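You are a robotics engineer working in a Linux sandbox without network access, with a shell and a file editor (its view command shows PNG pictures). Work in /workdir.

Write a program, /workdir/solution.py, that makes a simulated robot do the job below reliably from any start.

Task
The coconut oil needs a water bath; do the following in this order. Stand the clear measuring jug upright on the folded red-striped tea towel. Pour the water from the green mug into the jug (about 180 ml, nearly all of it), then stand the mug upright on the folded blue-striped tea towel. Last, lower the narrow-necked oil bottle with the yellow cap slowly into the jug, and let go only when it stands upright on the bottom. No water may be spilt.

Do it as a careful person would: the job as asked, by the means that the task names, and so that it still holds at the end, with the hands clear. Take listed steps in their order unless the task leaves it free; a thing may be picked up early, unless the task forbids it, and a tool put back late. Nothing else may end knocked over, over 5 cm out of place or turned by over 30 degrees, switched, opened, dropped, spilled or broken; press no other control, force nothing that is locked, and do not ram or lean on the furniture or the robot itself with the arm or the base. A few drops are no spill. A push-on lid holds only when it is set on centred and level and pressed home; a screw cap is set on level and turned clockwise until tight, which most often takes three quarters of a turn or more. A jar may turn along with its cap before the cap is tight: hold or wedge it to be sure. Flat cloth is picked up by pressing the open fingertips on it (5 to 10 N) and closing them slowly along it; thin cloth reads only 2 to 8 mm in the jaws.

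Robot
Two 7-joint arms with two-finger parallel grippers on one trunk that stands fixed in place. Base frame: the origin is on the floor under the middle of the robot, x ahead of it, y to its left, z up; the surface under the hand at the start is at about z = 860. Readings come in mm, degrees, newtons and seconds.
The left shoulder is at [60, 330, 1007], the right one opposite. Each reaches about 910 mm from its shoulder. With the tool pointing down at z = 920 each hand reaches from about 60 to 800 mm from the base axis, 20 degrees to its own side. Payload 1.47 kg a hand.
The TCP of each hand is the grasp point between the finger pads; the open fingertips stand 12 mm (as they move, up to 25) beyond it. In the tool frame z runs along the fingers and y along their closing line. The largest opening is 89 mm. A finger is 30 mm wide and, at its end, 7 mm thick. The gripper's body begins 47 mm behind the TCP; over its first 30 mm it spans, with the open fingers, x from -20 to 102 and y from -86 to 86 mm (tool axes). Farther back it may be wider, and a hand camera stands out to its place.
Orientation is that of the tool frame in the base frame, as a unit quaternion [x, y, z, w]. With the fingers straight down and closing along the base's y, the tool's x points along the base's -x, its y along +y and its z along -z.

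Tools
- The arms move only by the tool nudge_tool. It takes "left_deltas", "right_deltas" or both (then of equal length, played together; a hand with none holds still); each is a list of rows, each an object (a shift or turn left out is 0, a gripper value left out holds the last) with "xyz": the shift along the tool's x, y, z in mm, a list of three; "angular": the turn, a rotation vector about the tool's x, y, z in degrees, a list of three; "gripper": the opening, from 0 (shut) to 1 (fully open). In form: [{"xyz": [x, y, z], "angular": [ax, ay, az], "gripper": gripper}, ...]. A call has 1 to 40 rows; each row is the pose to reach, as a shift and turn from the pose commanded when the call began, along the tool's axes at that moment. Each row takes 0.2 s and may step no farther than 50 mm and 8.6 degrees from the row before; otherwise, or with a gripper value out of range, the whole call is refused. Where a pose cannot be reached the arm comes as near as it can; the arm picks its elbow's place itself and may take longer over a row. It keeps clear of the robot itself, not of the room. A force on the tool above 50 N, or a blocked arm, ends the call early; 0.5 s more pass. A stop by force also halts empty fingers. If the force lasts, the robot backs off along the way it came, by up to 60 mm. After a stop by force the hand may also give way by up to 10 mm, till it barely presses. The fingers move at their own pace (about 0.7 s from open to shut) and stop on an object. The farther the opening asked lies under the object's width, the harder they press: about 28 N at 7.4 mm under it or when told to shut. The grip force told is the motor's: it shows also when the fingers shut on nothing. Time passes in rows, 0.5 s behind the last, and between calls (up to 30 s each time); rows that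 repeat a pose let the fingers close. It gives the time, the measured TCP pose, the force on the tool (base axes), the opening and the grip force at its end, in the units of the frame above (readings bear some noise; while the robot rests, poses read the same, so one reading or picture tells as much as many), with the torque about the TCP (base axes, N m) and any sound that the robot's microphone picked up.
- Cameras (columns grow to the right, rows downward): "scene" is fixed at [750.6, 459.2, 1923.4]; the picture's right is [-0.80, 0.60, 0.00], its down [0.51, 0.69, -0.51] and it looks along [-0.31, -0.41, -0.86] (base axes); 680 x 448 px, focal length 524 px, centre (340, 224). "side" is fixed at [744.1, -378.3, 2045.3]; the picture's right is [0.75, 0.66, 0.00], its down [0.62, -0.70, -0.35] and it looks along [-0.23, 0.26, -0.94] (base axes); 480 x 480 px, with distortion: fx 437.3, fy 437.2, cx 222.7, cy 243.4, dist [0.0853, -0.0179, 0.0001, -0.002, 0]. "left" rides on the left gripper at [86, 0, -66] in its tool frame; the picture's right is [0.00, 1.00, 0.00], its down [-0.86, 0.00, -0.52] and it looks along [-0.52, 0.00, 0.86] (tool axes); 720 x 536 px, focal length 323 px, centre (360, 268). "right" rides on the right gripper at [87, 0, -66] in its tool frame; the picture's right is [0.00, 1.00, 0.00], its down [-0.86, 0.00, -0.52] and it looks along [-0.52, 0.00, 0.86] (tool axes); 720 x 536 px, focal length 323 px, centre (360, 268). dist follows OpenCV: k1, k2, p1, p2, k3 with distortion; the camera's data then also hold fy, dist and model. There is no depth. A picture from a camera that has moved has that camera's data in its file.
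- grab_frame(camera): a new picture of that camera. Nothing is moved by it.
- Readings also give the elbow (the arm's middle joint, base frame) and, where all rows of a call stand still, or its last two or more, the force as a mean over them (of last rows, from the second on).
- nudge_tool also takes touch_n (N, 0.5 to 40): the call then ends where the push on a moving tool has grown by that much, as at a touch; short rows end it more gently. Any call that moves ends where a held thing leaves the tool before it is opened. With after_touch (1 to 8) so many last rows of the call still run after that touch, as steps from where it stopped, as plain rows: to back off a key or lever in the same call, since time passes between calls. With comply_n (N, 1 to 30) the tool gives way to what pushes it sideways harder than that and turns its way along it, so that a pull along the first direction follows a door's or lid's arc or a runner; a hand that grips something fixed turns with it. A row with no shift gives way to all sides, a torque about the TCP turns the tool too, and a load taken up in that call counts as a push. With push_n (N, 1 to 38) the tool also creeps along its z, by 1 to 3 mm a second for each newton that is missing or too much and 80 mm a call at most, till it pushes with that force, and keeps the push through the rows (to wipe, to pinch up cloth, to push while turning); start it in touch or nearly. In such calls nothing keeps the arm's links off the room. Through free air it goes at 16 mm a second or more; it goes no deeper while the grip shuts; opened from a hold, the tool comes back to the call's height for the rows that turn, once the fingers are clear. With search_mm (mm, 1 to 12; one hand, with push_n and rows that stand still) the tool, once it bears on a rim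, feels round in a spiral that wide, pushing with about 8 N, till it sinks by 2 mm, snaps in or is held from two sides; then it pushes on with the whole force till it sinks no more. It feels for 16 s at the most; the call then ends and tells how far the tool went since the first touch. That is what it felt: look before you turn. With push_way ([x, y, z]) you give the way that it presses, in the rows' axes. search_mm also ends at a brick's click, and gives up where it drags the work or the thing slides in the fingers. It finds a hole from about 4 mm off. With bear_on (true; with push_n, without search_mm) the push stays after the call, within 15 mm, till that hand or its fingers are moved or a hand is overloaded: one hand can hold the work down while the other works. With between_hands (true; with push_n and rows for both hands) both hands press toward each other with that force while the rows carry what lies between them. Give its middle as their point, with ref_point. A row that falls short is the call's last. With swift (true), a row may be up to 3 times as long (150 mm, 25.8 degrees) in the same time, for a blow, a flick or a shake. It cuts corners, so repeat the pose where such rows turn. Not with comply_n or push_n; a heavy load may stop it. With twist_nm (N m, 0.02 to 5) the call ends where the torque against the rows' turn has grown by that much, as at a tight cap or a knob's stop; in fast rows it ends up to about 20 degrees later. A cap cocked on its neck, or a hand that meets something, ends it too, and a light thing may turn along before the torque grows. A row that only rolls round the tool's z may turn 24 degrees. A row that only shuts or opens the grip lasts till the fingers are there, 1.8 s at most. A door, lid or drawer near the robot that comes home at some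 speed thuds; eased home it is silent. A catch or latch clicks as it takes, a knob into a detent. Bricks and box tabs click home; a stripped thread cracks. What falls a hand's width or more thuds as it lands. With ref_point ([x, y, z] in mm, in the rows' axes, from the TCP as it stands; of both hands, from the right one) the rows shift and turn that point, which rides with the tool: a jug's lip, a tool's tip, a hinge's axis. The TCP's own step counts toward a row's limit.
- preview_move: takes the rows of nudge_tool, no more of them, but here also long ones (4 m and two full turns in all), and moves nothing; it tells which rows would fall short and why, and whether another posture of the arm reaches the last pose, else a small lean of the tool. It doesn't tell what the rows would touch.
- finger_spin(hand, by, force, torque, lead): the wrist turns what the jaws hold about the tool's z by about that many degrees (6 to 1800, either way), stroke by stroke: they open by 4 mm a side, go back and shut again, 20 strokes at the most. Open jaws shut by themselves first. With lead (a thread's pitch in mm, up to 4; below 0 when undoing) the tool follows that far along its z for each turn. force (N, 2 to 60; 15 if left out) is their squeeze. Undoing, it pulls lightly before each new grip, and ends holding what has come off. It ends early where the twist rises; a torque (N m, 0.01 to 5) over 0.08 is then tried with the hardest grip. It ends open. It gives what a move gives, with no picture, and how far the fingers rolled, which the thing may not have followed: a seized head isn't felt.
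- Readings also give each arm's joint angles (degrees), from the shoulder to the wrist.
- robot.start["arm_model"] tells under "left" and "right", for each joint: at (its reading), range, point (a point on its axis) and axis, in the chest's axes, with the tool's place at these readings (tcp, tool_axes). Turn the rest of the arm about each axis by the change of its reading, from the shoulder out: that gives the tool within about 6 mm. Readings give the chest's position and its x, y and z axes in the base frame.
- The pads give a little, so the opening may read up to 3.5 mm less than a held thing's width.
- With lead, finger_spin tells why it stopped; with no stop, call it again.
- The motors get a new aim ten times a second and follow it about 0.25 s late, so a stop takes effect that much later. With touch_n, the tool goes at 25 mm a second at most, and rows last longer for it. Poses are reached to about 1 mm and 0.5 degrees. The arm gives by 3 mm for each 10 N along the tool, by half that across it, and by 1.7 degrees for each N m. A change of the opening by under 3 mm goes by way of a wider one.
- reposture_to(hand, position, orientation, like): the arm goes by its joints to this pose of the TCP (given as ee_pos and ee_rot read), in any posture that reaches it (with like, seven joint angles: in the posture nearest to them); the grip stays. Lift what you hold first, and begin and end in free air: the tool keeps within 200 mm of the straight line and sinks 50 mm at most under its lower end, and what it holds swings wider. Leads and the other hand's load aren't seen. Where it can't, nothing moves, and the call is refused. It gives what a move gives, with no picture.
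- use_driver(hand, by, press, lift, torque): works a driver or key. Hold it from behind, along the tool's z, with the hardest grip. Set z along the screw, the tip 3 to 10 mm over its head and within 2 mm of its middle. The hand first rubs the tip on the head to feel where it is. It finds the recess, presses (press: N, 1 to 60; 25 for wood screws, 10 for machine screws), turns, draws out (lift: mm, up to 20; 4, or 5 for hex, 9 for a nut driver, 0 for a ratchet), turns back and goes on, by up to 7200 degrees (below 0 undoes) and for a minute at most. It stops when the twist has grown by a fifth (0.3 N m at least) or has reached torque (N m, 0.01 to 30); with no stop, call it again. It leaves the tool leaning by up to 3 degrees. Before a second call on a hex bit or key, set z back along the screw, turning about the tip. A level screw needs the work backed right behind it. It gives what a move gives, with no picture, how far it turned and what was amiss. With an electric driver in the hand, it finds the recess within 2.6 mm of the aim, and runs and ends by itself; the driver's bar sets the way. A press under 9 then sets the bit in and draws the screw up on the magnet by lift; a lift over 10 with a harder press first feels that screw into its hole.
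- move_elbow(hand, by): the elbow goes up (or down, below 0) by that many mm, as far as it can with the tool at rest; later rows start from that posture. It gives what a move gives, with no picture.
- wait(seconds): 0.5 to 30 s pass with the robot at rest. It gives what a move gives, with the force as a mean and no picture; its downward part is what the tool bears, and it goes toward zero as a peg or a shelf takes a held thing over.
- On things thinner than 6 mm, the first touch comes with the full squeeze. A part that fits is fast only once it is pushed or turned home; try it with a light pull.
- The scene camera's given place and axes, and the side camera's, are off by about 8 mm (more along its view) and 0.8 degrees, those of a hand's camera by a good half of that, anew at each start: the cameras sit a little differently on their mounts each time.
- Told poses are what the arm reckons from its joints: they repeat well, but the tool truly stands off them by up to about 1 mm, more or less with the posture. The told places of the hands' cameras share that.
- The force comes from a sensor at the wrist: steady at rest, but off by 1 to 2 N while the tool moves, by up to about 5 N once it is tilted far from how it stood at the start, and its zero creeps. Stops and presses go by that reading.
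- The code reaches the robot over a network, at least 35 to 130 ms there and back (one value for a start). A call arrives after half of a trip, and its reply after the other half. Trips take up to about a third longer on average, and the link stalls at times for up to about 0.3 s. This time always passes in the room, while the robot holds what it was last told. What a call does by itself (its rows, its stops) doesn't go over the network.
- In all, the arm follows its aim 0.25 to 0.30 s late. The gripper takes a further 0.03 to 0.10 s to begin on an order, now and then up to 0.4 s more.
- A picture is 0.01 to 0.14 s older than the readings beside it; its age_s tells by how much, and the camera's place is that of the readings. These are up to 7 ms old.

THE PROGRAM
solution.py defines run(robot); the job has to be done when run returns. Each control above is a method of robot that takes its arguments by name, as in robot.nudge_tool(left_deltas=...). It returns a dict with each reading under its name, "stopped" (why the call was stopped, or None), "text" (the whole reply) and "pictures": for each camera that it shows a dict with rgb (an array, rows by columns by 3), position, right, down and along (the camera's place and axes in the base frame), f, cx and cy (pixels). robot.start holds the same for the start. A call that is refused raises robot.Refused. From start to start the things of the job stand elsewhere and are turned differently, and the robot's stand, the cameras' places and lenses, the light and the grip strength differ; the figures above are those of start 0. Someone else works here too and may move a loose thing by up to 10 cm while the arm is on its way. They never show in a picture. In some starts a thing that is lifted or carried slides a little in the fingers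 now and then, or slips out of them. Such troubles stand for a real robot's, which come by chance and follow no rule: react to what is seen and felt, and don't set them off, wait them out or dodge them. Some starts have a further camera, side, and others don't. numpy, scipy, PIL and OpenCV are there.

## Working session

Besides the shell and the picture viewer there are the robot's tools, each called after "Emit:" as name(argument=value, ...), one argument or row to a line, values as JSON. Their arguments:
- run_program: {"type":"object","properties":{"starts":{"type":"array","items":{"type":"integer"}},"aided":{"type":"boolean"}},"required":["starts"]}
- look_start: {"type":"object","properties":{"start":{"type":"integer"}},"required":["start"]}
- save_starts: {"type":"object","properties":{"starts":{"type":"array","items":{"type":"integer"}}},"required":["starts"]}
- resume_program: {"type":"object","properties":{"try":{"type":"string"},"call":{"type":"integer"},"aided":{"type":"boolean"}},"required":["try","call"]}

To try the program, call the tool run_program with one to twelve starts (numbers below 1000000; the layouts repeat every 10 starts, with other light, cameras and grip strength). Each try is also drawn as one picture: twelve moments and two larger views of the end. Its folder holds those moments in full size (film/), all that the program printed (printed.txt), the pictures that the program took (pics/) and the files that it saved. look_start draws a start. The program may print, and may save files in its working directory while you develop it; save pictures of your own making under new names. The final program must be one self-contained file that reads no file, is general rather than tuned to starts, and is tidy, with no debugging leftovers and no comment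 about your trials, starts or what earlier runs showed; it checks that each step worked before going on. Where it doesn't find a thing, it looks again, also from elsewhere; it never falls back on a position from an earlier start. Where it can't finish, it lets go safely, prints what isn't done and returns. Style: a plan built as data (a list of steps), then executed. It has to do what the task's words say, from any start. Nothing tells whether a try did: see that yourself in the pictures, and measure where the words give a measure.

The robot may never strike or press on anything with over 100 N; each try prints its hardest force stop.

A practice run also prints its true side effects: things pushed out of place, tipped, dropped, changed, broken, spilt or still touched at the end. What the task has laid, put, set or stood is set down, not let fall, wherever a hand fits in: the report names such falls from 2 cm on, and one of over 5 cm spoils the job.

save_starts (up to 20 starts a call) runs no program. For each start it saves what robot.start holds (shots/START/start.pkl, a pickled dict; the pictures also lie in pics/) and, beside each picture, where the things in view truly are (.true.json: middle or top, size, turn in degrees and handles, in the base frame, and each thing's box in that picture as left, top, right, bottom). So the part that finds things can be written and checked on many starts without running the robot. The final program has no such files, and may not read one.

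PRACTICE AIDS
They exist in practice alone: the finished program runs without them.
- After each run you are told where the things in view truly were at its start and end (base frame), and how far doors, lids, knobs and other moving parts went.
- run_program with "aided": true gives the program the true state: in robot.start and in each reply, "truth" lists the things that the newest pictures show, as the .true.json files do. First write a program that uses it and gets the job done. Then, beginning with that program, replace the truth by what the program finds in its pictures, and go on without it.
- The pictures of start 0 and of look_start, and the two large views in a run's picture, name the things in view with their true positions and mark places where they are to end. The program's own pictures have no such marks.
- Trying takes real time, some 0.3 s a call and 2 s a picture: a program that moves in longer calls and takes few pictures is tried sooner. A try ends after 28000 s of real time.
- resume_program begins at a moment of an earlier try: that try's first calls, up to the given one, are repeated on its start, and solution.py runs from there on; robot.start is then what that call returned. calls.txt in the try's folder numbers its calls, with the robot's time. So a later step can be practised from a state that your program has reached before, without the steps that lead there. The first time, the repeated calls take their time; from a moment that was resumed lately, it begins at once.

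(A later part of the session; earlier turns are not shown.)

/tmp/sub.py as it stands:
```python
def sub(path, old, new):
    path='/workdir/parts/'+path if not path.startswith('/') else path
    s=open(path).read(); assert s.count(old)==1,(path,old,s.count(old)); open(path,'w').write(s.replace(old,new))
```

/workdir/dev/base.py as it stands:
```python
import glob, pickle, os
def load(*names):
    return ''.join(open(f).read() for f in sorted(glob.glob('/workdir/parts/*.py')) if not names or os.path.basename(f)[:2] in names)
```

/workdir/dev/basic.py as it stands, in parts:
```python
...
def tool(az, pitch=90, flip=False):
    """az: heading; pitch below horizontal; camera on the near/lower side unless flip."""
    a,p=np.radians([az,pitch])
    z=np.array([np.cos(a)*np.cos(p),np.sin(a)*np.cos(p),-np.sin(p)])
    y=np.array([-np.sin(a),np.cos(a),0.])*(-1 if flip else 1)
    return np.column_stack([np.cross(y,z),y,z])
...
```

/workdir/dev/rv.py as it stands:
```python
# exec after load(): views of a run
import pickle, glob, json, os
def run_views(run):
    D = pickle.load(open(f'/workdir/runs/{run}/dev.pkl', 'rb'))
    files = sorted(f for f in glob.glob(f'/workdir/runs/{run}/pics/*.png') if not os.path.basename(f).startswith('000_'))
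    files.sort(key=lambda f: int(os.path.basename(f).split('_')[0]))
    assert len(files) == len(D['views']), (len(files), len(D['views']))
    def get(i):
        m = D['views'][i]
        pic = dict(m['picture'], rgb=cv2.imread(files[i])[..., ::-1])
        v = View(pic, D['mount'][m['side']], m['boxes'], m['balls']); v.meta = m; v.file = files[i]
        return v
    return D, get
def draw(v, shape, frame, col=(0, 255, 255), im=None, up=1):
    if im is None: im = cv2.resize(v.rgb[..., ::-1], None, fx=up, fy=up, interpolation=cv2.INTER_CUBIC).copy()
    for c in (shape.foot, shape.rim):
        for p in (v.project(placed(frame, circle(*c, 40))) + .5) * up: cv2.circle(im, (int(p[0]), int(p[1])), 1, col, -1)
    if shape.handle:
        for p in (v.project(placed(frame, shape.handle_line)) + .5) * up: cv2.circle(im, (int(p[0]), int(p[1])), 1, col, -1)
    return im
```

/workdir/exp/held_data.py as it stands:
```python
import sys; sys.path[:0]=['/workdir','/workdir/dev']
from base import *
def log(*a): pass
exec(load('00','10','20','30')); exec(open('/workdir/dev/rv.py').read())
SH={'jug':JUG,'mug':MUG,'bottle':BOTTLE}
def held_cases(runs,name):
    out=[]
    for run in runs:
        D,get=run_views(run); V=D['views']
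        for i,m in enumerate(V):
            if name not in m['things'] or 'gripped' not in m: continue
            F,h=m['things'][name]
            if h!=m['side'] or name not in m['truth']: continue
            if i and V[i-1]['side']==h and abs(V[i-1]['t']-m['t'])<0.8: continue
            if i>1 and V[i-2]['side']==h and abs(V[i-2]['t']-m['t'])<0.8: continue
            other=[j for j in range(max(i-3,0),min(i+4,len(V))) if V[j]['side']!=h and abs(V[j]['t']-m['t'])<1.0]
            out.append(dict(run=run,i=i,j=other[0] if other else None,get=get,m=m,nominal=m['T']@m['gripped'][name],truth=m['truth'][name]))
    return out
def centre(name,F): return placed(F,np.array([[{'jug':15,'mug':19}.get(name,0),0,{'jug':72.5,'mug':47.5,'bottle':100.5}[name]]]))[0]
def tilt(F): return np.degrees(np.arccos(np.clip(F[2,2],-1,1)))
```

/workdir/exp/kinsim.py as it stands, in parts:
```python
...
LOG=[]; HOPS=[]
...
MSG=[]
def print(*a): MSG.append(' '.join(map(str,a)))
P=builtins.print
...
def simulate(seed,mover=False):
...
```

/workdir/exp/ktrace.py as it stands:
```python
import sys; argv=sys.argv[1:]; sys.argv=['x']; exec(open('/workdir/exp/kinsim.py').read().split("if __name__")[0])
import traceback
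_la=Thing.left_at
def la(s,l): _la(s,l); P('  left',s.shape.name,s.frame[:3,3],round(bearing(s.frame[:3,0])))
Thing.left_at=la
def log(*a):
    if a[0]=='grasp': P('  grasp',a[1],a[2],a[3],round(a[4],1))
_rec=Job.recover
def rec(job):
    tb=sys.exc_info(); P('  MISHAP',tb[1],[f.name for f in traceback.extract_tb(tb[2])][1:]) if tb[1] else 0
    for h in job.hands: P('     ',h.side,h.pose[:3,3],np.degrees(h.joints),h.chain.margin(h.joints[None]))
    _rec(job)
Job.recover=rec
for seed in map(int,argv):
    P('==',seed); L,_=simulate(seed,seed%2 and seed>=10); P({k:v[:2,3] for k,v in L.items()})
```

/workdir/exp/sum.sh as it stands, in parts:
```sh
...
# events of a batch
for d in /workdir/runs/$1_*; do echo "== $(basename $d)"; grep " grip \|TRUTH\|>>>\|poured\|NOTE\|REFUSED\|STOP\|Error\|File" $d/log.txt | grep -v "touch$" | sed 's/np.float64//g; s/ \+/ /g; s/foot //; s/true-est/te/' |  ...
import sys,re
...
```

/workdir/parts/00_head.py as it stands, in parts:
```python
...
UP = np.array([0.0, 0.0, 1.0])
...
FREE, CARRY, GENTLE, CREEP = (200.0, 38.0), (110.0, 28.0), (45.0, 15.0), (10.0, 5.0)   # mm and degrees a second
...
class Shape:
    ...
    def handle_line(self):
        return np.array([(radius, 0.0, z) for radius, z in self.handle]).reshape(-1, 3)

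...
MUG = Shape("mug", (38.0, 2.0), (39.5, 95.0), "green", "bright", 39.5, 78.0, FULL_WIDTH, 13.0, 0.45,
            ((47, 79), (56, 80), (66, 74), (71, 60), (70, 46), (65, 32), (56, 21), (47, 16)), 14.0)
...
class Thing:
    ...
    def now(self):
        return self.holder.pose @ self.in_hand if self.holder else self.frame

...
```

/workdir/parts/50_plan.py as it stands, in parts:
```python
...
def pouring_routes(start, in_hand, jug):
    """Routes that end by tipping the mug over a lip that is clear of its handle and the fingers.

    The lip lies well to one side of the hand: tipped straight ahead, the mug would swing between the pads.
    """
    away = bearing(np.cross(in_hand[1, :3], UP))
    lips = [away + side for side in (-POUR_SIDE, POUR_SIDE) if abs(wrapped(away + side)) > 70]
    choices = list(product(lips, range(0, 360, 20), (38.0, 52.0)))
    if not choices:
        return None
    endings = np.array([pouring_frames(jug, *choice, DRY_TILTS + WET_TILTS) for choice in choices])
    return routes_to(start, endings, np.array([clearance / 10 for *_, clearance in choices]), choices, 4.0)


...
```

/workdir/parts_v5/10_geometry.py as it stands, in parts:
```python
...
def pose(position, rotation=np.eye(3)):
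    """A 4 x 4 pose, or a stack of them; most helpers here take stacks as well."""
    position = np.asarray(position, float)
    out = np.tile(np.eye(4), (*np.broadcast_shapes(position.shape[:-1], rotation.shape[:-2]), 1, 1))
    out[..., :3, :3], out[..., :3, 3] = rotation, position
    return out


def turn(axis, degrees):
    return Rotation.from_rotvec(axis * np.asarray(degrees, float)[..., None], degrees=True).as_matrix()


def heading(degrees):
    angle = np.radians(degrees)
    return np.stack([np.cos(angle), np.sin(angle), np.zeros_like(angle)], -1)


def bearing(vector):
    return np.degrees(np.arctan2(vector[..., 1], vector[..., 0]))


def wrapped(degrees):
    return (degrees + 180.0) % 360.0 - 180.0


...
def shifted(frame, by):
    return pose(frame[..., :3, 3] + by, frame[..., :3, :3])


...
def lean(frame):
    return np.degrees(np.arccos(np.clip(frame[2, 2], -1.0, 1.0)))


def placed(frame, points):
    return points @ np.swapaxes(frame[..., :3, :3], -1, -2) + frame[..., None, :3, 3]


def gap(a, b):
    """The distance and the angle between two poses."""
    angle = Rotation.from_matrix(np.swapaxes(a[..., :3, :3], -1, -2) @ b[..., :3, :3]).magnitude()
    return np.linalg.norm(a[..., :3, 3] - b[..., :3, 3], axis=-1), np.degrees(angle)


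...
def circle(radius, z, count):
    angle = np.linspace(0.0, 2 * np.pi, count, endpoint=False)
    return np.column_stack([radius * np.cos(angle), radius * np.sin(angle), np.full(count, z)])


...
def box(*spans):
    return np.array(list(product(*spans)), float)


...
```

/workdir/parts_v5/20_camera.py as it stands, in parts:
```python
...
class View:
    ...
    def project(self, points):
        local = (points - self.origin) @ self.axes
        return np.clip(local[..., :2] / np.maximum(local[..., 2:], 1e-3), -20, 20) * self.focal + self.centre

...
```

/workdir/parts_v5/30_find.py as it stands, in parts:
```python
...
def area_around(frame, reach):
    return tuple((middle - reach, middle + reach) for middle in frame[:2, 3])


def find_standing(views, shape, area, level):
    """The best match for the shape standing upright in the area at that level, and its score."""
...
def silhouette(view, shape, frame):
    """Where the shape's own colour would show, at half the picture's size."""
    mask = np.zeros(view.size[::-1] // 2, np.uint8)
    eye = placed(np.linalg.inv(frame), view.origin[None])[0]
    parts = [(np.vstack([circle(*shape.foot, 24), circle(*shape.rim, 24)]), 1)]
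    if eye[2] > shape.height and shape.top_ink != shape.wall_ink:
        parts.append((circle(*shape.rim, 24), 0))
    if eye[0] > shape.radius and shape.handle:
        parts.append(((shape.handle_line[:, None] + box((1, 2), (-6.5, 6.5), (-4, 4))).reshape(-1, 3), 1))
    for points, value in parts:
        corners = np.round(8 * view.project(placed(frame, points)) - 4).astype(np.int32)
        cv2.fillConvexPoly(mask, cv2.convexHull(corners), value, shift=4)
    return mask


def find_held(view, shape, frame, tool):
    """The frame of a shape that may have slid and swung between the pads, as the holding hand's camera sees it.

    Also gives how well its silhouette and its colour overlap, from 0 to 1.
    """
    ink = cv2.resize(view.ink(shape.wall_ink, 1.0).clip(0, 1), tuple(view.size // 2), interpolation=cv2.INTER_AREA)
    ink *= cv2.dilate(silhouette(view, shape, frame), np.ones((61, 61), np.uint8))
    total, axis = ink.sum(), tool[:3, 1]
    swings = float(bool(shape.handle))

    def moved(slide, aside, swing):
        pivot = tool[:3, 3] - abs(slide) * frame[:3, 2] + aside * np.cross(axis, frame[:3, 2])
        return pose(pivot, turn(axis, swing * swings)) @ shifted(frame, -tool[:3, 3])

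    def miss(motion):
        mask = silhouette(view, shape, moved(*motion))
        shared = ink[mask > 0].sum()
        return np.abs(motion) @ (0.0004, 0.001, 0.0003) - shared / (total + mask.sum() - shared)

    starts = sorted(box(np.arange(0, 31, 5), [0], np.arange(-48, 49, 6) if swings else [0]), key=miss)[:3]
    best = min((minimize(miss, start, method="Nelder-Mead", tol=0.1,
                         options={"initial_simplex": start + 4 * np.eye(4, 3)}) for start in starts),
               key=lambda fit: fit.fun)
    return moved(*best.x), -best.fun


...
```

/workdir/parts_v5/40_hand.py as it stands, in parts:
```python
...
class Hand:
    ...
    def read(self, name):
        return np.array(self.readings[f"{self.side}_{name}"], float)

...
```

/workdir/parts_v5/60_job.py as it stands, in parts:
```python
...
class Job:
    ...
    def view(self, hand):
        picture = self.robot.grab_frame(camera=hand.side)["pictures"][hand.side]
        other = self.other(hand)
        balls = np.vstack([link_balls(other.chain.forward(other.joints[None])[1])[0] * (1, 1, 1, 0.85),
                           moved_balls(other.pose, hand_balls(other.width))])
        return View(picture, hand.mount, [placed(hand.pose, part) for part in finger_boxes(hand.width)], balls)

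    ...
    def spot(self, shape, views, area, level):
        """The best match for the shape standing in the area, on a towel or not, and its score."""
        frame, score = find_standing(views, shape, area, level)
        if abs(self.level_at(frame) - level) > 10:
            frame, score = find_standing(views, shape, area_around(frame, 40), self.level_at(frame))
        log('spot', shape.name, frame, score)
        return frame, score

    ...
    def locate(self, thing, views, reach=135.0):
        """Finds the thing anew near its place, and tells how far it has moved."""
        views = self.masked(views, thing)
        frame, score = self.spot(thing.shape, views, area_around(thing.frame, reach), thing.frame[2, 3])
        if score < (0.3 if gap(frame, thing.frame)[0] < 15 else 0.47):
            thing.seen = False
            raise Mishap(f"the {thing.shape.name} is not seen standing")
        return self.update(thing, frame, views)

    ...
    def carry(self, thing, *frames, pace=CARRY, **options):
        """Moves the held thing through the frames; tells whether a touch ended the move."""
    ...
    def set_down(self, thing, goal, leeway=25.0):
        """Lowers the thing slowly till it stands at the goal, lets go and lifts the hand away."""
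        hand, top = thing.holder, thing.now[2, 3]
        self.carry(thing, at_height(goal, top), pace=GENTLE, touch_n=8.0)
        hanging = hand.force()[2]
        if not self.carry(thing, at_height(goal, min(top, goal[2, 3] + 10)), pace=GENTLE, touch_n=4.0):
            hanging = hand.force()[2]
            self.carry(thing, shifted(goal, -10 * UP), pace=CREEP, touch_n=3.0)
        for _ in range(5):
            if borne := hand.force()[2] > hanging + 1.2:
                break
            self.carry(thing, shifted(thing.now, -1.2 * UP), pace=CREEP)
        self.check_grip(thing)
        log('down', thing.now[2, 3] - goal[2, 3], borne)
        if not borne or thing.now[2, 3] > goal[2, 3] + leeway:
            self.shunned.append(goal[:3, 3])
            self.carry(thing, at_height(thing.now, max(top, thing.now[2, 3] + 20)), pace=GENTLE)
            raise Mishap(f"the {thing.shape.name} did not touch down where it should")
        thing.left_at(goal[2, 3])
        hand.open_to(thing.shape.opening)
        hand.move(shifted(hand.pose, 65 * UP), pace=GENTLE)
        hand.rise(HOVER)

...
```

```bash
cd /workdir; export OMP_NUM_THREADS=1; cat > exp/h16.py <<'E'
exec(open('/workdir/exp/held_data.py').read())
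import time
runs=sorted(os.path.basename(p) for p in glob.glob('/workdir/runs/*') if os.path.basename(p)[:3] in sys.argv[1].split(',') and os.path.exists(p+'/dev.pkl'))
if len(sys.argv)>3: exec(open(sys.argv[3]).read())
for name in sys.argv[2].split(','):
    R=[]; t0=time.time(); last=None
    for run in runs:
        for c in held_cases([run],name):
            if 'gripped' not in c['m']: continue
            e0=np.linalg.norm(c['truth'][3]-centre(name,c['nominal']))
            if e0<4 and c['i']%4: continue
            v=c['get'](c['i']); F,s=find_held(v,SH[name],c['nominal'],c['m']['T'])
            e=np.linalg.norm(c['truth'][3]-centre(name,F))
            R.append((s,e,e0,tilt(F)-c['truth'][2],run,c['i']))
    print(name,len(R),'score pct',np.percentile([r[0] for r in R],[0,2,10,50]).round(2),'err pct',np.percentile([r[1] for r in R],[50,75,90,98,100]).round(1),'dtilt',np.percentile([abs(r[3]) for r in R],[50,90,98,100]).round(1),'s/case %.2f'%((time.time()-t0)/len(R)))
    for r in sorted(R,key=lambda r:r[4:]):
        if r[0]<0.6 or r[1]>6 or abs(r[3])>7: print('  s %.2f err %.1f nominal err %.1f dtilt %.0f %s v%d'%r)
E
cat > /tmp/fh1.py <<'E'
def silhouette(view, shape, frame):
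    mask = np.zeros(view.size[::-1] // 2, np.uint8)
    eye = placed(np.linalg.inv(frame), view.origin[None])[0]
    parts = [(np.vstack([circle(*shape.foot, 24), circle(*shape.rim, 24)]), 1)]
    if eye[2] > shape.height and shape.top_ink != shape.wall_ink:
        parts.append((circle(*shape.rim, 24), 0))
    if shape.handle:
        handle = (shape.handle_line[:, None] + box((1, 2), (-6.5, 6.5), (-4, 4))).reshape(-1, 3)
        parts.insert(len(parts) * (eye[0] > shape.radius), (handle, 1))
    for points, value in parts:
        corners = np.round(8 * view.project(placed(frame, points)) - 4).astype(np.int32)
        cv2.fillConvexPoly(mask, cv2.convexHull(corners), value, shift=4)
    return mask

def find_held(view, shape, frame, tool):
    ink = cv2.resize(view.ink(shape.wall_ink, 1.0).clip(0, 1), tuple(view.size // 2), interpolation=cv2.INTER_AREA)
    _, patches = cv2.connectedComponents((ink > 0.3).astype(np.uint8))
    ink *= np.isin(patches, patches[cv2.dilate(silhouette(view, shape, frame), np.ones((61, 61), np.uint8)) > 0])
    total, axis = ink.sum(), tool[:3, 1]
    swings = float(bool(shape.handle))

    def moved(slide, aside, swing):
        pivot = tool[:3, 3] - slide * frame[:3, 2] + aside * np.cross(axis, frame[:3, 2])
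        return pose(pivot, turn(axis, swing * swings)) @ shifted(frame, -tool[:3, 3])

    def miss(motion):
        mask = silhouette(view, shape, moved(*motion))
        shared = ink[mask > 0].sum()
        return np.abs(motion) @ (0.0004, 0.001, 0.0003) - shared / (total + mask.sum() - shared)

    starts = sorted(box(np.arange(-10, 31, 8), (-12, 0, 12) if swings else [0], np.arange(-96, 97, 8) if swings else [0]), key=miss)[:3]
    best = min((minimize(miss, start, method="Nelder-Mead", tol=0.1,
                         options={"initial_simplex": start + 4 * np.eye(4, 3)}) for start in starts),
               key=lambda fit: fit.fun)
    return moved(*best.x), -best.fun
E
(python3 exp/h16.py 019,021 mug > /tmp/a.txt & python3 exp/h16.py 019,021 mug /tmp/fh1.py > /tmp/b.txt; wait); cat /tmp/a.txt /tmp/b.txt
```

```text
mug 178 score pct [0.22 0.53 0.68 0.89] err pct [ 2.2  6.4 18.7 33.4 99.5] dtilt [ 1.4 13.4 14.7 34.6] s/case 0.11
  s 0.54 err 11.1 nominal err 43.3 dtilt 11 019_start35 v42
  s 0.59 err 6.1 nominal err 33.6 dtilt -8 019_start35 v43
  s 0.84 err 6.5 nominal err 35.6 dtilt 9 021_start28 v42
  s 0.37 err 54.2 nominal err 61.6 dtilt 26 021_start28 v43
  s 0.68 err 14.0 nominal err 39.3 dtilt -10 021_start28 v44
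  s 0.81 err 9.4 nominal err 39.3 dtilt -10 021_start28 v46
  s 0.75 err 8.4 nominal err 40.0 dtilt -9 021_start28 v47
  s 0.77 err 8.8 nominal err 40.1 dtilt -10 021_start28 v48
  s 0.83 err 8.2 nominal err 39.9 dtilt -10 021_start28 v49
  s 0.82 err 7.9 nominal err 34.5 dtilt 9 021_start36 v42
  s 0.24 err 94.5 nominal err 73.4 dtilt 35 021_start36 v43
  s 0.59 err 39.3 nominal err 48.7 dtilt -9 021_start36 v44
  s 0.70 err 18.4 nominal err 47.5 dtilt -1 021_start36 v46
  s 0.65 err 19.3 nominal err 47.6 dtilt -2 021_start36 v47
  s 0.63 err 20.1 nominal err 47.9 dtilt -14 021_start36 v48
  s 0.69 err 18.8 nominal err 47.0 dtilt -13 021_start36 v49
  s 0.64 err 18.4 nominal err 46.9 dtilt -13 021_start36 v51
  s 0.63 err 21.3 nominal err 47.2 dtilt -14 021_start36 v52
  s 0.69 err 19.3 nominal err 47.5 dtilt -13 021_start36 v53
  s 0.63 err 25.0 nominal err 47.5 dtilt -13 021_start36 v55
  s 0.65 err 20.9 nominal err 47.4 dtilt -14 021_start36 v56
  s 0.68 err 18.4 nominal err 47.8 dtilt -13 021_start36 v57
  s 0.65 err 19.4 nominal err 47.2 dtilt -13 021_start36 v59
  s 0.68 err 19.2 nominal err 45.9 dtilt -15 021_start36 v60
  s 0.70 err 17.7 nominal err 46.0 dtilt -14 021_start36 v61
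  s 0.70 err 17.9 nominal err 45.9 dtilt -13 021_start36 v62
  s 0.69 err 18.7 nominal err 46.0 dtilt -14 021_start36 v64
  s 0.68 err 18.4 nominal err 47.2 dtilt -14 021_start36 v65
  s 0.68 err 19.0 nominal err 47.6 dtilt -13 021_start36 v66
  s 0.68 err 18.1 nominal err 46.9 dtilt -14 021_start36 v68
  s 0.68 err 18.3 nominal err 47.4 dtilt -14 021_start36 v72
  s 0.69 err 18.9 nominal err 45.8 dtilt -14 021_start36 v73
  s 0.70 err 17.7 nominal err 45.3 dtilt -15 021_start36 v74
  s 0.70 err 18.1 nominal err 45.7 dtilt -14 021_start36 v75
  s 0.71 err 18.3 nominal err 45.5 dtilt -14 021_start36 v76
  s 0.22 err 99.5 nominal err 74.1 dtilt 34 021_start39 v43
  s 0.51 err 28.4 nominal err 50.0 dtilt -12 021_start39 v44
  s 0.68 err 18.7 nominal err 49.8 dtilt -9 021_start39 v46
  s 0.67 err 20.9 nominal err 49.3 dtilt -7 021_start39 v47
  s 0.70 err 18.3 nominal err 49.8 dtilt -13 021_start39 v48
  s 0.71 err 12.7 nominal err 50.0 dtilt -10 021_start39 v50
  s 0.69 err 12.9 nominal err 49.3 dtilt -10 021_start39 v51
  s 0.74 err 11.6 nominal err 50.4 dtilt -10 021_start39 v52
  s 0.90 err 8.4 nominal err 44.7 dtilt 2 021_start39 v115
  s 0.90 err 7.3 nominal err 44.6 dtilt -2 021_start39 v116
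  s 0.82 err 8.2 nominal err 55.9 dtilt 0 021_start83 v47
mug 178 score pct [0.28 0.67 0.79 0.91] err pct [ 2.7  4.3  6.1 12.7 29.6] dtilt [ 0.6  2.3  6.9 28.9] s/case 0.19
  s 0.84 err 8.7 nominal err 5.2 dtilt 5 019_start34 v82
  s 0.67 err 11.5 nominal err 43.3 dtilt 0 019_start35 v42
  s 0.68 err 20.0 nominal err 33.6 dtilt 12 019_start35 v43
  s 0.77 err 6.6 nominal err 30.5 dtilt 1 019_start35 v45
  s 0.78 err 7.4 nominal err 30.2 dtilt 1 019_start35 v47
  s 0.96 err 7.5 nominal err 0.7 dtilt 1 019_start35 v64
  s 0.86 err 8.0 nominal err 1.8 dtilt 6 019_start38 v92
  s 0.97 err 6.1 nominal err 0.9 dtilt 1 021_start28 v40
  s 0.59 err 5.6 nominal err 61.6 dtilt 7 021_start28 v43
  s 0.76 err 6.4 nominal err 39.3 dtilt 5 021_start28 v44
  s 0.80 err 6.4 nominal err 2.6 dtilt 5 021_start35 v36
  s 0.32 err 29.6 nominal err 73.4 dtilt 20 021_start36 v43
  s 0.76 err 12.6 nominal err 48.7 dtilt 5 021_start36 v44
  s 0.85 err 6.1 nominal err 47.5 dtilt 0 021_start36 v53
  s 0.84 err 6.0 nominal err 47.8 dtilt -0 021_start36 v57
  s 0.83 err 6.4 nominal err 47.6 dtilt -0 021_start36 v66
  s 0.94 err 6.9 nominal err 0.7 dtilt 2 021_start38 v40
  s 0.28 err 28.9 nominal err 74.1 dtilt 29 021_start39 v43
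  s 0.70 err 12.8 nominal err 50.0 dtilt 7 021_start39 v44
  s 0.83 err 6.5 nominal err 49.8 dtilt 0 021_start39 v48
  s 0.82 err 6.2 nominal err 50.4 dtilt 0 021_start39 v52
```

```bash
cd /workdir; export OMP_NUM_THREADS=1; sed 's/pivot = tool\[:3, 3\] - slide \*/pivot = tool[:3, 3] - (abs(slide) - 0.25 * abs(swing * swings)) */; s/np.arange(-10, 31, 8)/np.arange(0, 37, 6)/' /tmp/fh1.py > /tmp/fh2.py
sed 's/0.25 \* abs(swing \* swings)/0.4 * max(abs(swing * swings) - 15, 0)/' /tmp/fh2.py > /tmp/fh3.py
(python3 exp/h16.py 018,019,021 mug,bottle /tmp/fh2.py > /tmp/a.txt & python3 exp/h16.py 018,019,021 mug /tmp/fh3.py > /tmp/b.txt; wait); cat /tmp/a.txt /tmp/b.txt
```

```text
mug 235 score pct [0.3  0.69 0.81 0.92] err pct [ 1.9  3.4  4.6  8.6 14.4] dtilt [0.7 1.8 4.  6.5] s/case 0.23
  s 0.67 err 8.8 nominal err 43.3 dtilt 0 019_start35 v42
  s 0.66 err 8.7 nominal err 33.6 dtilt 3 019_start35 v43
  s 0.77 err 6.5 nominal err 30.5 dtilt 1 019_start35 v45
  s 0.78 err 7.2 nominal err 30.2 dtilt 1 019_start35 v47
  s 0.59 err 5.6 nominal err 61.6 dtilt 7 021_start28 v43
  s 0.77 err 6.9 nominal err 39.3 dtilt 6 021_start28 v44
  s 0.30 err 10.7 nominal err 73.4 dtilt -3 021_start36 v43
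  s 0.32 err 14.4 nominal err 74.1 dtilt 3 021_start39 v43
  s 0.69 err 6.0 nominal err 50.0 dtilt 4 021_start39 v44
  s 0.83 err 9.4 nominal err 49.8 dtilt 1 021_start39 v48
  s 0.83 err 8.3 nominal err 50.4 dtilt 1 021_start39 v52
  s 0.85 err 7.9 nominal err 53.8 dtilt 0 021_start83 v46
  s 0.82 err 8.6 nominal err 55.9 dtilt 0 021_start83 v47
bottle 37 score pct [0.56 0.57 0.64 0.77] err pct [ 2.3  2.8  3.7 16.9 18.2] dtilt [0.2 0.4 0.7 0.9] s/case 0.07
  s 0.56 err 16.4 nominal err 1.6 dtilt 0 019_start35 v128
  s 0.58 err 18.2 nominal err 1.2 dtilt 0 019_start35 v132
mug 235 score pct [0.39 0.7  0.81 0.92] err pct [ 1.9  4.1  6.8 10.7 14.6] dtilt [ 0.7  1.9  4.6 12.8] s/case 0.23
  s 0.68 err 11.6 nominal err 43.3 dtilt -0 019_start35 v42
  s 0.66 err 9.6 nominal err 33.6 dtilt 3 019_start35 v43
  s 0.78 err 7.2 nominal err 30.2 dtilt 2 019_start35 v47
  s 0.79 err 6.5 nominal err 30.1 dtilt 1 019_start35 v48
  s 0.57 err 8.7 nominal err 61.6 dtilt 5 021_start28 v43
  s 0.78 err 13.7 nominal err 39.3 dtilt 13 021_start28 v44
  s 0.42 err 14.3 nominal err 73.4 dtilt -3 021_start36 v43
  s 0.76 err 9.0 nominal err 48.7 dtilt 4 021_start36 v44
  s 0.84 err 7.3 nominal err 47.5 dtilt 0 021_start36 v46
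  s 0.86 err 6.9 nominal err 47.0 dtilt -0 021_start36 v49
  s 0.85 err 7.8 nominal err 47.5 dtilt 1 021_start36 v53
  s 0.79 err 6.4 nominal err 47.5 dtilt 1 021_start36 v55
  s 0.82 err 7.7 nominal err 45.9 dtilt 1 021_start36 v60
  s 0.83 err 7.1 nominal err 46.0 dtilt -0 021_start36 v61
  s 0.82 err 8.3 nominal err 45.9 dtilt -0 021_start36 v62
  s 0.81 err 8.2 nominal err 46.0 dtilt -0 021_start36 v64
  s 0.83 err 10.2 nominal err 47.6 dtilt 1 021_start36 v66
  s 0.82 err 7.6 nominal err 46.9 dtilt -0 021_start36 v68
  s 0.83 err 8.0 nominal err 47.4 dtilt 0 021_start36 v72
  s 0.82 err 6.3 nominal err 45.8 dtilt -0 021_start36 v73
  s 0.83 err 6.8 nominal err 45.3 dtilt -1 021_start36 v74
  s 0.80 err 6.8 nominal err 45.5 dtilt -0 021_start36 v76
  s 0.39 err 12.0 nominal err 74.1 dtilt -2 021_start39 v43
  s 0.71 err 14.6 nominal err 50.0 dtilt 7 021_start39 v44
  s 0.82 err 8.2 nominal err 49.8 dtilt 1 021_start39 v46
  s 0.84 err 7.9 nominal err 49.8 dtilt 0 021_start39 v48
  s 0.82 err 6.7 nominal err 50.4 dtilt 1 021_start39 v52
  s 0.91 err 7.3 nominal err 44.7 dtilt 0 021_start39 v115
  s 0.82 err 8.6 nominal err 55.9 dtilt 0 021_start83 v47
```

```bash
cd /workdir; export OMP_NUM_THREADS=1; python3 - <<'E'
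exec(open('/tmp/sub.py').read())
sub('30_find.py','''    if eye[0] > shape.radius and shape.handle:
        parts.append(((shape.handle_line[:, None] + box((1, 2), (-6.5, 6.5), (-4, 4))).reshape(-1, 3), 1))
''','''    if shape.handle:
        handle = (shape.handle_line[:, None] + box((1, 2), (-6.5, 6.5), (-4, 4))).reshape(-1, 3)
        parts.insert(len(parts) * (eye[0] > shape.radius), (handle, 1))
''')
sub('30_find.py','''    ink *= cv2.dilate(silhouette(view, shape, frame), np.ones((61, 61), np.uint8))
    total, axis = ink.sum(), tool[:3, 1]
    swings = float(bool(shape.handle))

    def moved(slide, aside, swing):
        pivot = tool[:3, 3] - abs(slide) * frame[:3, 2] + aside * np.cross(axis, frame[:3, 2])
        return pose(pivot, turn(axis, swing * swings)) @ shifted(frame, -tool[:3, 3])
''','''    _, patches = cv2.connectedComponents((ink > 0.3).astype(np.uint8))
    ink *= np.isin(patches, patches[cv2.dilate(silhouette(view, shape, frame), np.ones((61, 61), np.uint8)) > 0])
    total, axis = ink.sum(), tool[:3, 1]
    swings = float(bool(shape.handle))

    def moved(slide, aside, swing):
        rise = 0.25 * abs(swing * swings) - abs(slide)   # it swings about the fingertips rather than the TCP
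        pivot = tool[:3, 3] + rise * frame[:3, 2] + aside * np.cross(axis, frame[:3, 2])
        return pose(pivot, turn(axis, swing * swings)) @ shifted(frame, -tool[:3, 3])
''')
sub('30_find.py','''    starts = sorted(box(np.arange(0, 31, 5), [0], np.arange(-48, 49, 6) if swings else [0]), key=miss)[:3]
''','''    guesses = box(range(0, 37, 6), (-12, 0, 12), range(-96, 97, 8)) if swings else box(range(0, 31, 5), [0], [0])
    starts = sorted(guesses, key=miss)[:3]
''')
sub('60_job.py','self.carry(thing, shifted(goal, -10 * UP), pace=CREEP, touch_n=3.0)','self.carry(thing, shifted(goal, -30 * UP), pace=CREEP, touch_n=3.0)')
E
grep -n "spot mug\|>>>" runs/021_start39/log.txt | sed 's/np.float64//g; s/ \+/ /g' | cut -c1-150 | awk 'NR>8' | head -50
cat > exp/near.py <<'E'
exec(open('/workdir/exp/held_data.py').read())
runs=sorted(os.path.basename(p) for p in glob.glob('/workdir/runs/*') if os.path.basename(p)[:3] in sys.argv[1].split(',') and os.path.exists(p+'/dev.pkl'))
rng=np.random.default_rng(0); R={k:[] for k in SH}
for run in runs:
    D,get=run_views(run); V=D['views']
    for i,m in enumerate(V):
        if m['width']<40 or any(h for F,h in m['things'].values()) or i<17: continue
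        for name,(F,h) in m['things'].items():
            t=m['truth'].get(name)
            if t is None or np.linalg.norm(m['T'][:2,3]-F[:2,3])>25 or m['T'][2,3]>1150 or np.linalg.norm(t[0][:2]-F[:2,3])>8 or abs(m['width']-SH[name].opening)>3: continue
            v=get(i); G=pose(np.r_[t[0][:2],F[2,3]])
            f,s=find_standing([v],SH[name],area_around(G,12),G[2,3]); ff,sf=find_standing([v],SH[name],area_around(G,135),G[2,3])
            fakes=[]
            for d in (22,30,45,70,100):
                H=shifted(G,d*heading(rng.uniform(0,360))); g,sg=find_standing([v],SH[name],area_around(H,12),G[2,3])
                fakes.append(sg if gap(g,H)[0]<15 and gap(g,G)[0]>8 else 0)
            R[name].append((s,gap(f,G)[0],sf,gap(ff,G)[0],max(fakes),run,i))
for k,r in R.items():
    print(k,len(r),'true',np.percentile([x[0] for x in r],[0,10,50]).round(2),'fake',np.percentile([x[4] for x in r],[50,90,100]).round(2),'margin',np.percentile([x[0]-x[4] for x in r],[0,10,50]).round(2))
    for x in r:
        if x[3]>6 or x[1]>4 or x[0]-x[4]<0.15: print('  near %.2f err %.1f  wide %.2f err %.1f fake %.2f %s v%d'%x)
E
python3 exp/near.py 019,021
```

```text
142:>>> pour the mug's water into the jug: there is no way for the mug to the jug
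144:[320s #193 v57] spot mug [ 411.4 -278. 860. ] yaw 0 0.69 ERR [0.3 2. 0. ]
148:[333s #202 v59] spot mug [ 412. -278.3 860. ] yaw 0 0.74 ERR [0.9 1.7 0. ]
152:[333s #202 v59] spot mug [ 412. -278.1 860. ] yaw 0 0.74 ERR [0.9 1.9 0. ]
157:[345s #207 v60] spot mug [ 412.2 -279.4 860. ] yaw 0 0.57 ERR [1.1 0.6 0. ]
160:[349s #210 v61] spot mug [ 506.4 -252.4 860. ] yaw 0 0.45 ERR [95.3 27.6 0. ]
161:>>> pour the mug's water into the jug: the mug is not seen standing
163:[372s #226 v65] spot mug [ 411.9 -278.7 860. ] yaw 0 0.70 ERR [0.8 1.3 0. ]
167:[376s #230 v67] spot mug [ 411.9 -278.4 860. ] yaw 0 0.74 ERR [0.8 1.6 0. ]
171:[376s #230 v67] spot mug [ 411.9 -278.4 860. ] yaw 0 0.74 ERR [0.8 1.6 0. ]
176:[388s #235 v68] spot mug [ 412.3 -279.7 860. ] yaw 0 0.58 ERR [1.2 0.3 0. ]
179:[393s #238 v69] spot mug [ 506.5 -252.4 860. ] yaw 0 0.45 ERR [95.4 27.6 0. ]
180:>>> pour the mug's water into the jug: the mug is not seen standing
182:[421s #258 v73] spot mug [ 411.8 -278.3 860. ] yaw 0 0.71 ERR [0.7 1.7 0. ]
186:[437s #269 v75] spot mug [ 411.9 -278. 860. ] yaw 0 0.73 ERR [0.8 2. 0. ]
190:[437s #269 v75] spot mug [ 411.9 -278.2 860. ] yaw 0 0.73 ERR [0.8 1.8 0. ]
195:[452s #274 v76] spot mug [ 412.1 -279.3 860. ] yaw 0 0.57 ERR [1. 0.7 0. ]
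198:[456s #277 v77] spot mug [ 506.3 -252.3 860. ] yaw 0 0.46 ERR [95.2 27.7 0. ]
199:>>> pour the mug's water into the jug: the mug is not seen standing
201:[470s #288 v81] spot mug [ 411.4 -279. 860. ] yaw 0 0.65 ERR [0.3 1. 0. ]
205:[486s #300 v83] spot mug [ 412. -278. 860.] yaw 0 0.75 ERR [0.9 2. 0. ]
209:[486s #300 v83] spot mug [ 412. -278. 860.] yaw 0 0.75 ERR [0.9 2. 0. ]
214:[499s #305 v84] spot mug [ 412.7 -280.1 860. ] yaw 0 0.60 ERR [ 1.6 -0.1 0. ]
217:[503s #308 v85] spot mug [ 409.9 -278.5 860. ] yaw 0 0.44 ERR [-1.2 1.5 0. ]
264:[582s #359 v101] spot mug [ 424.3 -279.2 860. ] yaw 0 0.75 ERR [0.7 1.2 0. ]
268:[582s #359 v101] spot mug [ 424.3 -279.2 860. ] yaw 0 0.75 ERR [0.7 1.2 0. ]
273:[590s #365 v103] spot mug [ 424.5 -279.4 860. ] yaw 0 0.73 ERR [0.9 1. 0. ]
277:[590s #365 v103] spot mug [ 424.5 -279.4 860. ] yaw 0 0.73 ERR [0.9 1. 0. ]
282:[606s #375 v104] spot mug [ 423.9 -280.3 860. ] yaw 0 0.77 ERR [0.4 0.1 0. ]
285:[610s #378 v105] spot mug [ 426.7 -280.9 860. ] yaw 0 0.79 ERR [ 3.2 -0.5 0. ]
291:>>> stand the mug on the blue towel: the mug slipped out of the fingers
293:[657s #404 v109] spot mug [ 424.4 -280. 860. ] yaw 0 0.69 ERR [0.7 0.8 0. ]
297:[664s #410 v111] spot mug [ 425. -279.1 860. ] yaw 0 0.74 ERR [1.3 1.7 0. ]
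301:[664s #410 v111] spot mug [ 425.1 -279.1 860. ] yaw 0 0.74 ERR [1.4 1.7 0. ]
306:[672s #416 v113] spot mug [ 425.1 -279.2 860. ] yaw 0 0.74 ERR [1.4 1.6 0. ]
310:[672s #416 v113] spot mug [ 425.1 -279.2 860. ] yaw 0 0.74 ERR [1.4 1.6 0. ]
315:[685s #424 v114] spot mug [ 425.9 -280.1 860. ] yaw 0 0.79 ERR [2.2 0.7 0. ]
318:[689s #427 v115] spot mug [ 426.8 -280.8 860. ] yaw 0 0.82 ERR [ 3.1 -0. 0. ]
332:>>> stand the mug on the blue towel: the mug slid in the fingers
335:[743s #464 v121] spot mug [ 423.6 -276.5 860. ] yaw 0 0.72 ERR [0.9 1.3 0. ]
339:[758s #475 v123] spot mug [ 423.7 -275.9 860. ] yaw 0 0.74 ERR [1. 1.9 0. ]
343:[758s #475 v123] spot mug [ 423.8 -275.9 860. ] yaw 0 0.74 ERR [1.1 1.9 0. ]
348:[766s #481 v125] spot mug [ 424.1 -276.7 860. ] yaw 0 0.73 ERR [1.4 1.1 0. ]
352:[766s #481 v125] spot mug [ 424.1 -276.5 860. ] yaw 0 0.73 ERR [1.4 1.3 0. ]
357:[779s #489 v126] spot mug [ 425.1 -277.9 860. ] yaw 0 0.78 ERR [ 2.4 -0.2 0. ]
360:[783s #492 v127] spot mug [ 425.8 -278. 860. ] yaw 0 0.82 ERR [ 3.1 -0.2 0. ]
381:[827s #518 v136] spot mug [498.8 407.2 877. ] yaw 0 0.64 ERR [1.3 2.7 0. ]
387:[846s #532 v138] spot mug [498.7 406.8 877. ] yaw 0 0.60 ERR [1.2 2.3 0. ]
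398:[869s #549 v143] spot mug [499.7 406.8 877. ] yaw 0 0.57 ERR [2.1 2.3 0. ]
423:[922s #584 v152] spot mug [498.3 407. 877. ] yaw 0 0.59 ERR [0.8 2.5 0. ]Traceback (most recent call last):
  File "/workdir/exp/near.py", line 19, in <module>
    print(k,len(r),'true',np.percentile([x[0] for x in r],[0,10,50]).round(2),'fake',np.percentile([x[4] for x in r],[50,90,100]).round(2),'margin',np.percentile([x[0]-x[4] for x in r],[0,10,50]).round(2))
                          ~~~~~~~~~~~~~^^^^^^^^^^^^^^^^^^^^^^^^^^^^^
    return _quantile_unchecked(
        a, q, axis, out, overwrite_input, method, keepdims, weights)
    return _ureduce(a,
                    func=_quantile_ureduce_func,
    ...<5 lines>...
                    overwrite_input=overwrite_input,
                    method=method)
    r = func(a, **kwargs)
    result = _quantile(arr,
                       quantiles=q,
    ...<2 lines>...
                       out=out,
                       weights=wgt)
    slices_having_nans = np.isnan(arr[-1, ...])
                                  ~~~^^^^^^^^^
IndexError: index -1 is out of bounds for axis 0 with size 0
```

```bash
cd /workdir; export OMP_NUM_THREADS=1; sed -i "s/np.linalg.norm(m\['T'\]\[:2,3\]-F\[:2,3\])>25/np.linalg.norm(m['T'][:2,3]-F[:2,3])>(70 if name=='jug' else 25)/; s/m\['T'\]\[2,3\]>1150/m['T'][2,3]>1190/" exp/near.py; python3 exp/near.py 019,021; python3 - <<'E'
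exec(open('/workdir/exp/held_data.py').read())
D,get=run_views('021_start39'); ims=[]
for i in (59,60):
    v=get(i); F=D['views'][i]['things']['mug'][0]
    im=draw(v,MUG,F); im=draw(v,MUG,pose((506.4,-252.4,860.)),(0,0,255),im); ims.append(im)
cv2.imwrite('viz/a.png',np.hstack(ims))
E
```

```text
jug 87 true [0.56 0.6  0.73] fake [0.22 0.34 0.41] margin [0.22 0.35 0.51]
mug 127 true [0.39 0.48 0.66] fake [0.11 0.2  0.37] margin [0.17 0.35 0.54]
  near 0.45 err 1.9  wide 0.45 err 99.3 fake 0.06 021_start39 v60
  near 0.43 err 1.8  wide 0.45 err 99.1 fake 0.05 021_start39 v68
  near 0.45 err 2.1  wide 0.46 err 99.2 fake 0.11 021_start39 v76
bottle 62 true [0.69 0.79 0.84] fake [0.   0.18 0.28] margin [0.5  0.65 0.82]
```

View /workdir/viz/a.png

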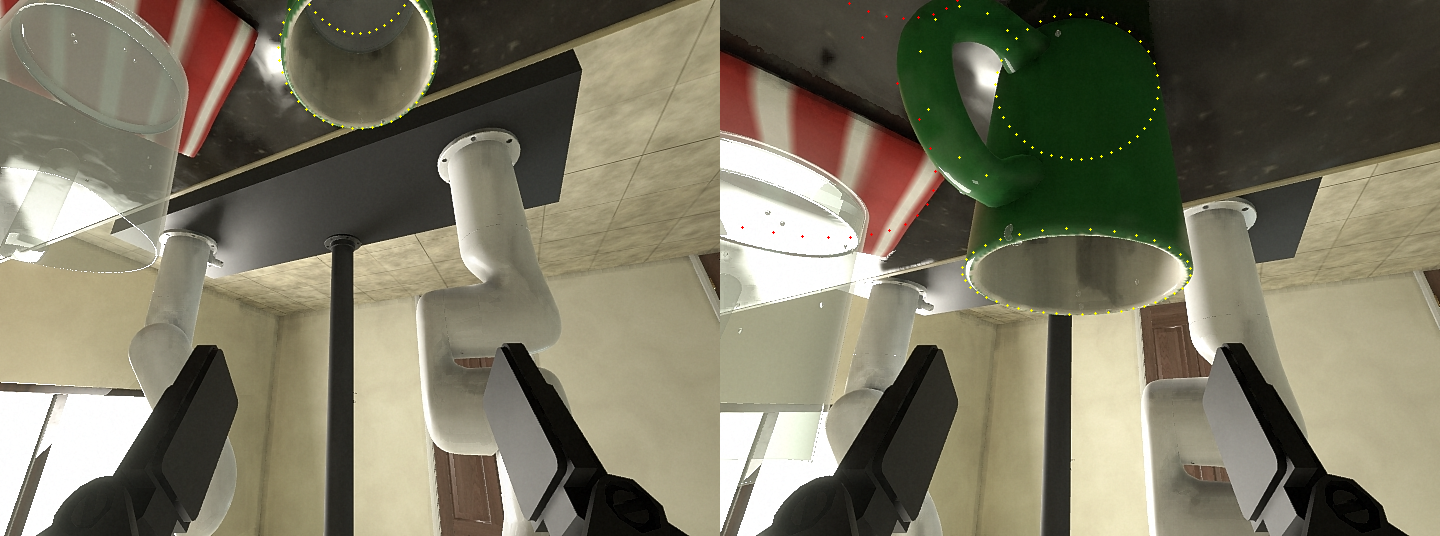

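```bash
cd /workdir; export OMP_NUM_THREADS=1; python3 - <<'E'
exec(open('/tmp/sub.py').read())
sub('60_job.py','''        frame, score = self.spot(thing.shape, views, area_around(thing.frame, reach), thing.frame[2, 3])
        if score < (0.3''','''        frame, score = self.spot(thing.shape, views, area_around(thing.frame, reach), thing.frame[2, 3])
        if gap(frame, thing.frame)[0] >= 15:   # a match elsewhere has to be plainly better than one at its place
            near = self.spot(thing.shape, views, area_around(thing.frame, 12), thing.frame[2, 3])
            frame, score = near if near[1] > score - 0.1 else (frame, score)
        if score < (0.3''')
sub('50_plan.py','''    if not choices:
        return None
    endings = np.array([pouring_frames''','''    if not choices or lean(in_hand) > 160.0:   # a steeper finger would lie in the stream
        return None
    endings = np.array([pouring_frames''')
E
cat > /tmp/kc.py <<'E'
import sys; argv=sys.argv[1:]; sys.argv=['x']; exec(open('/workdir/exp/kinsim.py').read().split("if __name__")[0])
for seed in range(int(argv[0]),int(argv[1])):
    L,t=simulate(seed,seed%2 and seed>=10)
    g=[a for a in LOG if a[0]=='grasp' and a[2]=='mug' and np.isfinite(a[4])][0]
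    c=[a for a in LOG if a[0]=='carry' and len(a[2])==3]
    P(seed,MSG[-1][:12],g[1],round(g[4],1),'az',round(wrapped(bearing(np.cross(g[5][:3,1],UP))-bearing(L['mug'][:3,0]))),'pitch',round(np.degrees(np.arcsin(-g[5][2,2]))),np.array(g[6],float),[np.array(x[2],float) for x in c],Counter(m[-45:] for m in MSG[:-1]) or '',flush=True)
E
(python3 /tmp/kc.py 0 10 > /tmp/k1.txt &  python3 /tmp/kc.py 1020 1032 > /tmp/k2.txt; wait); cut -c1-220 /tmp/k1.txt /tmp/k2.txt
```

```text
0 All is done. right 11.1 az -180 pitch 55 [120. 120.  52.] [array([120., 120.,  52.])] 
1 All is done. right 11.5 az -30 pitch 55 [-90. 100.  52.] [array([-90., 100.,  52.])] 
2 All is done. right 11.5 az -180 pitch 55 [120. 140.  52.] [array([120., 140.,  52.])] 
3 All is done. right 10.7 az -180 pitch 55 [120. 120.  52.] [array([120., 120.,  52.])] 
4 All is done. right 11.0 az -30 pitch 55 [-90. 140.  52.] [array([-90., 140.,  52.])] 
5 All is done. right 11.8 az 150 pitch 55 [ 90. 120.  52.] [array([ 90., 120.,  52.])] 
6 All is done. right 10.6 az -180 pitch 55 [120. 120.  52.] [array([120., 120.,  52.])] 
7 All is done. right 10.8 az -180 pitch 55 [120. 120.  52.] [array([120., 120.,  52.])] 
8 All is done. right 11.7 az -30 pitch 55 [-90. 120.  52.] [array([-90., 120.,  52.])] 
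9 All is done. right 11.3 az -180 pitch 55 [240. 200.  52.] [array([240., 200.,  52.])] 
1020 Not done: st right 12.1 az -30 pitch 55 [-90. 140.  52.] [array([-90., 140.,  52.])] Counter({'lue towel: there is no free place for the mug': 8, '552363556357), np.float64(66.05924155113122))': 1})
1021 All is done. right 16.7 az -30 pitch 55 [-90. 100.  52.] [array([-90., 100.,  52.])] 
1022 All is done. right 11.6 az 150 pitch 55 [ 90. 120.  52.] [array([ 90., 120.,  52.])] 
1023 All is done. right 11.5 az 150 pitch 55 [ 90. 120.  52.] [array([ 90., 120.,  52.])] 
1024 All is done. right 10.7 az -180 pitch 55 [120. 140.  52.] [array([120., 140.,  52.])] 
1025 All is done. right 10.8 az -180 pitch 55 [120. 120.  52.] [array([120., 120.,  52.])] 
1026 All is done. right 10.7 az -180 pitch 55 [120. 160.  52.] [array([120., 160.,  52.])] 
1027 All is done. right 10.7 az -180 pitch 55 [120. 140.  52.] [array([120., 140.,  52.])] 
1028 All is done. right 12.3 az -180 pitch 55 [120. 140.  52.] [array([120., 140.,  52.])] 
1029 All is done. right 10.6 az -180 pitch 55 [120. 120.  52.] [array([120., 120.,  52.])] 
1030 All is done. right 10.6 az -180 pitch 55 [120. 120.  52.] [array([120., 120.,  52.])] 
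1031 All is done. right 11.6 az -30 pitch 55 [-90. 100.  52.] [array([-90., 100.,  52.])] 
```

```bash
cd /workdir; export OMP_NUM_THREADS=1; sed -i 's|np.array(\[clearance / 10 for \*_, clearance in choices\])|np.array([clearance / 3 for *_, clearance in choices])|' parts/50_plan.py; cat exp/kdbg.py | head -30; python3 exp/ktrace.py 1020 | cut -c1-200 | head -20; cat > /tmp/kj.py <<'E'
import sys; argv=sys.argv[1:]; sys.argv=['x']; exec(open('/workdir/exp/kinsim.py').read().split("if __name__")[0])
def log(*a):
    if a[0]=='carried' and a[3].shape is MUG: P('  ',a[3].now[:3,3],round(lean(a[3].now)),a[5])
    if a[0]=='carry': P('carry',round(a[1],1),a[2])
for seed in map(int,argv):
    P('==',seed); simulate(seed,seed%2 and seed>=10)
E
python3 /tmp/kj.py 1020 0 | head -70
```

```text
import sys; argv=sys.argv[1:]; sys.argv=['x']; exec(open('/workdir/exp/kinsim.py').read().split("if __name__")[0])
_price=Rehearsal.price; CNT=Counter()
def price(s,q,load=None):
    p=_price(s,q,load)
    for i,n in enumerate(('joint','links','hand','load')): CNT[n]+=int(np.isinf(p[:,i]).sum())
    return p
Rehearsal.price=price
_pr=price_routes; N=[0]
def price_routes(reh,shape,options):
    CNT.clear(); r=_pr(reh,shape,options); N[0]+=1
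    if not np.isfinite(r[0]) and N[0]<9:
        o=options[0]; P(shape.name,'routes',sum(len(o[3].cost) for o in options),dict(CNT),'q',np.degrees(o[0]),'\n ends',np.unique(o[3].ending[:,0,:2,3].round(),axis=0).tolist()[:12],'\n posts',np.array(reh.posts)[:7,:4].round().tolist())
    return r
for seed in map(int,argv):
    N[0]=0; P('==',seed); simulate(seed,seed%2 and seed>=10)
    P([(a[1][0],a[2][0],a[3],round(float(a[4]),1),a[6]) for a in LOG if a[0]=='grasp'][:4])
== 1020
  grasp left jug 16 0.4
  left jug [406. -76. 877.] 86
  grasp right mug 7 22.8
  MISHAP there is no free place for the mug ['stand_on_towel', 'put_aside']
      left [ 340.  300. 1280.] [-37. -33.  -6. 117.  62. 117. -97.] [61.]
      right [ 449. -196.  897.] [ 34.  98.  22.  -3. -72. 168. -50.] [-0.]
  MISHAP there is no free place for the mug ['stand_on_towel', 'put_aside']
      left [ 340.  300. 1280.] [-37. -33.  -6. 117.  62. 117. -97.] [61.]
      right [ 449. -196.  897.] [ 34.  98.  22.  -3. -72. 168. -50.] [-0.]
  MISHAP there is no free place for the mug ['stand_on_towel', 'put_aside']
      left [ 340.  300. 1280.] [-37. -33.  -6. 117.  62. 117. -97.] [61.]
      right [ 449. -196.  897.] [ 34.  98.  22.  -3. -72. 168. -50.] [-0.]
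  MISHAP there is no free place for the mug ['stand_on_towel', 'put_aside']
      left [ 340.  300. 1280.] [-37. -33.  -6. 117.  62. 117. -97.] [61.]
      right [ 449. -196.  897.] [ 34.  98.  22.  -3. -72. 168. -50.] [-0.]
  MISHAP there is no free place for the mug ['stand_on_towel', 'put_aside']
      left [ 340.  300. 1280.] [-37. -33.  -6. 117.  62. 117. -97.] [61.]
      right [ 449. -196.  897.] [ 34.  98.  22.  -3. -72. 168. -50.] [-0.]
  MISHAP there is no free place for the mug ['stand_on_towel', 'put_aside']
== 1020
carry 0.2 (0, 0)
   [ 338. -463.  907.] 0 [-36. -11.  -7. 128.  21.  90.  36.]
carry 22.1 (np.float64(-90.0), 140, 38.0)
   [ 400. -264. 1053.] 0 [ -6.   6.  22.  84.  -5. 125.  -5.]
   [ 448. -111. 1053.] 0 [ 14.  35.  27.  45.  -5. 137.  18.]
   [ 448. -111. 1049.] 0 [ 13.  34.  27.  47.  -5. 135.  18.]
   [ 480. -139. 1063.] 30 [ 21.  22.  25.  65. -24. 124.  26.]
   [ 480. -139. 1063.] 30 [ 21.  22.  25.  65. -24. 124.  26.]
   [ 478. -136. 1127.] 108 [ 45.  25.  23.  95. -70. 133.  75.]
   [ 448. -112. 1074.] 0 [ 21.  44.  23.  23.  -6. 148.  18.]
   [ 406. -235.  853.] 52 [ 34.  98.  22.  -3. -72. 168. -50.]
carry inf (0, -135)
carry inf (0, -135)
carry inf (0, -135)
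carry inf (0, -135)
carry inf (0, -135)
carry inf (0, -135)
carry inf (0, -135)
carry inf (0, -135)
carry inf (0, -135)
carry inf (0, -135)
carry inf (0, -135)
carry inf (0, -135)
carry inf (0, -135)
carry inf (0, -135)
carry inf (0, -135)
carry inf (0, -135)
carry inf (0, -135)
carry inf (0, -135)
carry inf (0, -135)
carry inf (0, -135)
carry inf (0, -135)
carry inf (0, -135)
carry inf (0, -135)
carry inf (0, -135)
carry inf (0, -135)
carry inf (0, -135)
carry inf (0, -135)
carry inf (0, -135)
carry inf (0, -135)
carry inf (0, -135)
carry inf (0, -135)
carry inf (0, -135)
carry inf (0, -135)
carry inf (0, -135)
carry inf (0, -135)
carry inf (0, -135)
carry inf (0, -135)
carry inf (0, -135)
carry inf (0, -135)
carry inf (0, -135)
carry inf (0, -135)
carry inf (0, -135)
carry inf (0, -135)
carry inf (0, -135)
carry inf (0, -135)
carry inf (0, -135)
carry inf (0, -135)
carry inf (0, -135)
carry inf (0, -135)
carry inf (0, -135)
carry inf (0, -135)
carry inf (0, -135)
carry inf (0, -135)
carry inf (0, -135)
carry inf (0, -135)
carry inf (0, -135)
carry inf (0, -135)
carry inf (0, -135)
```

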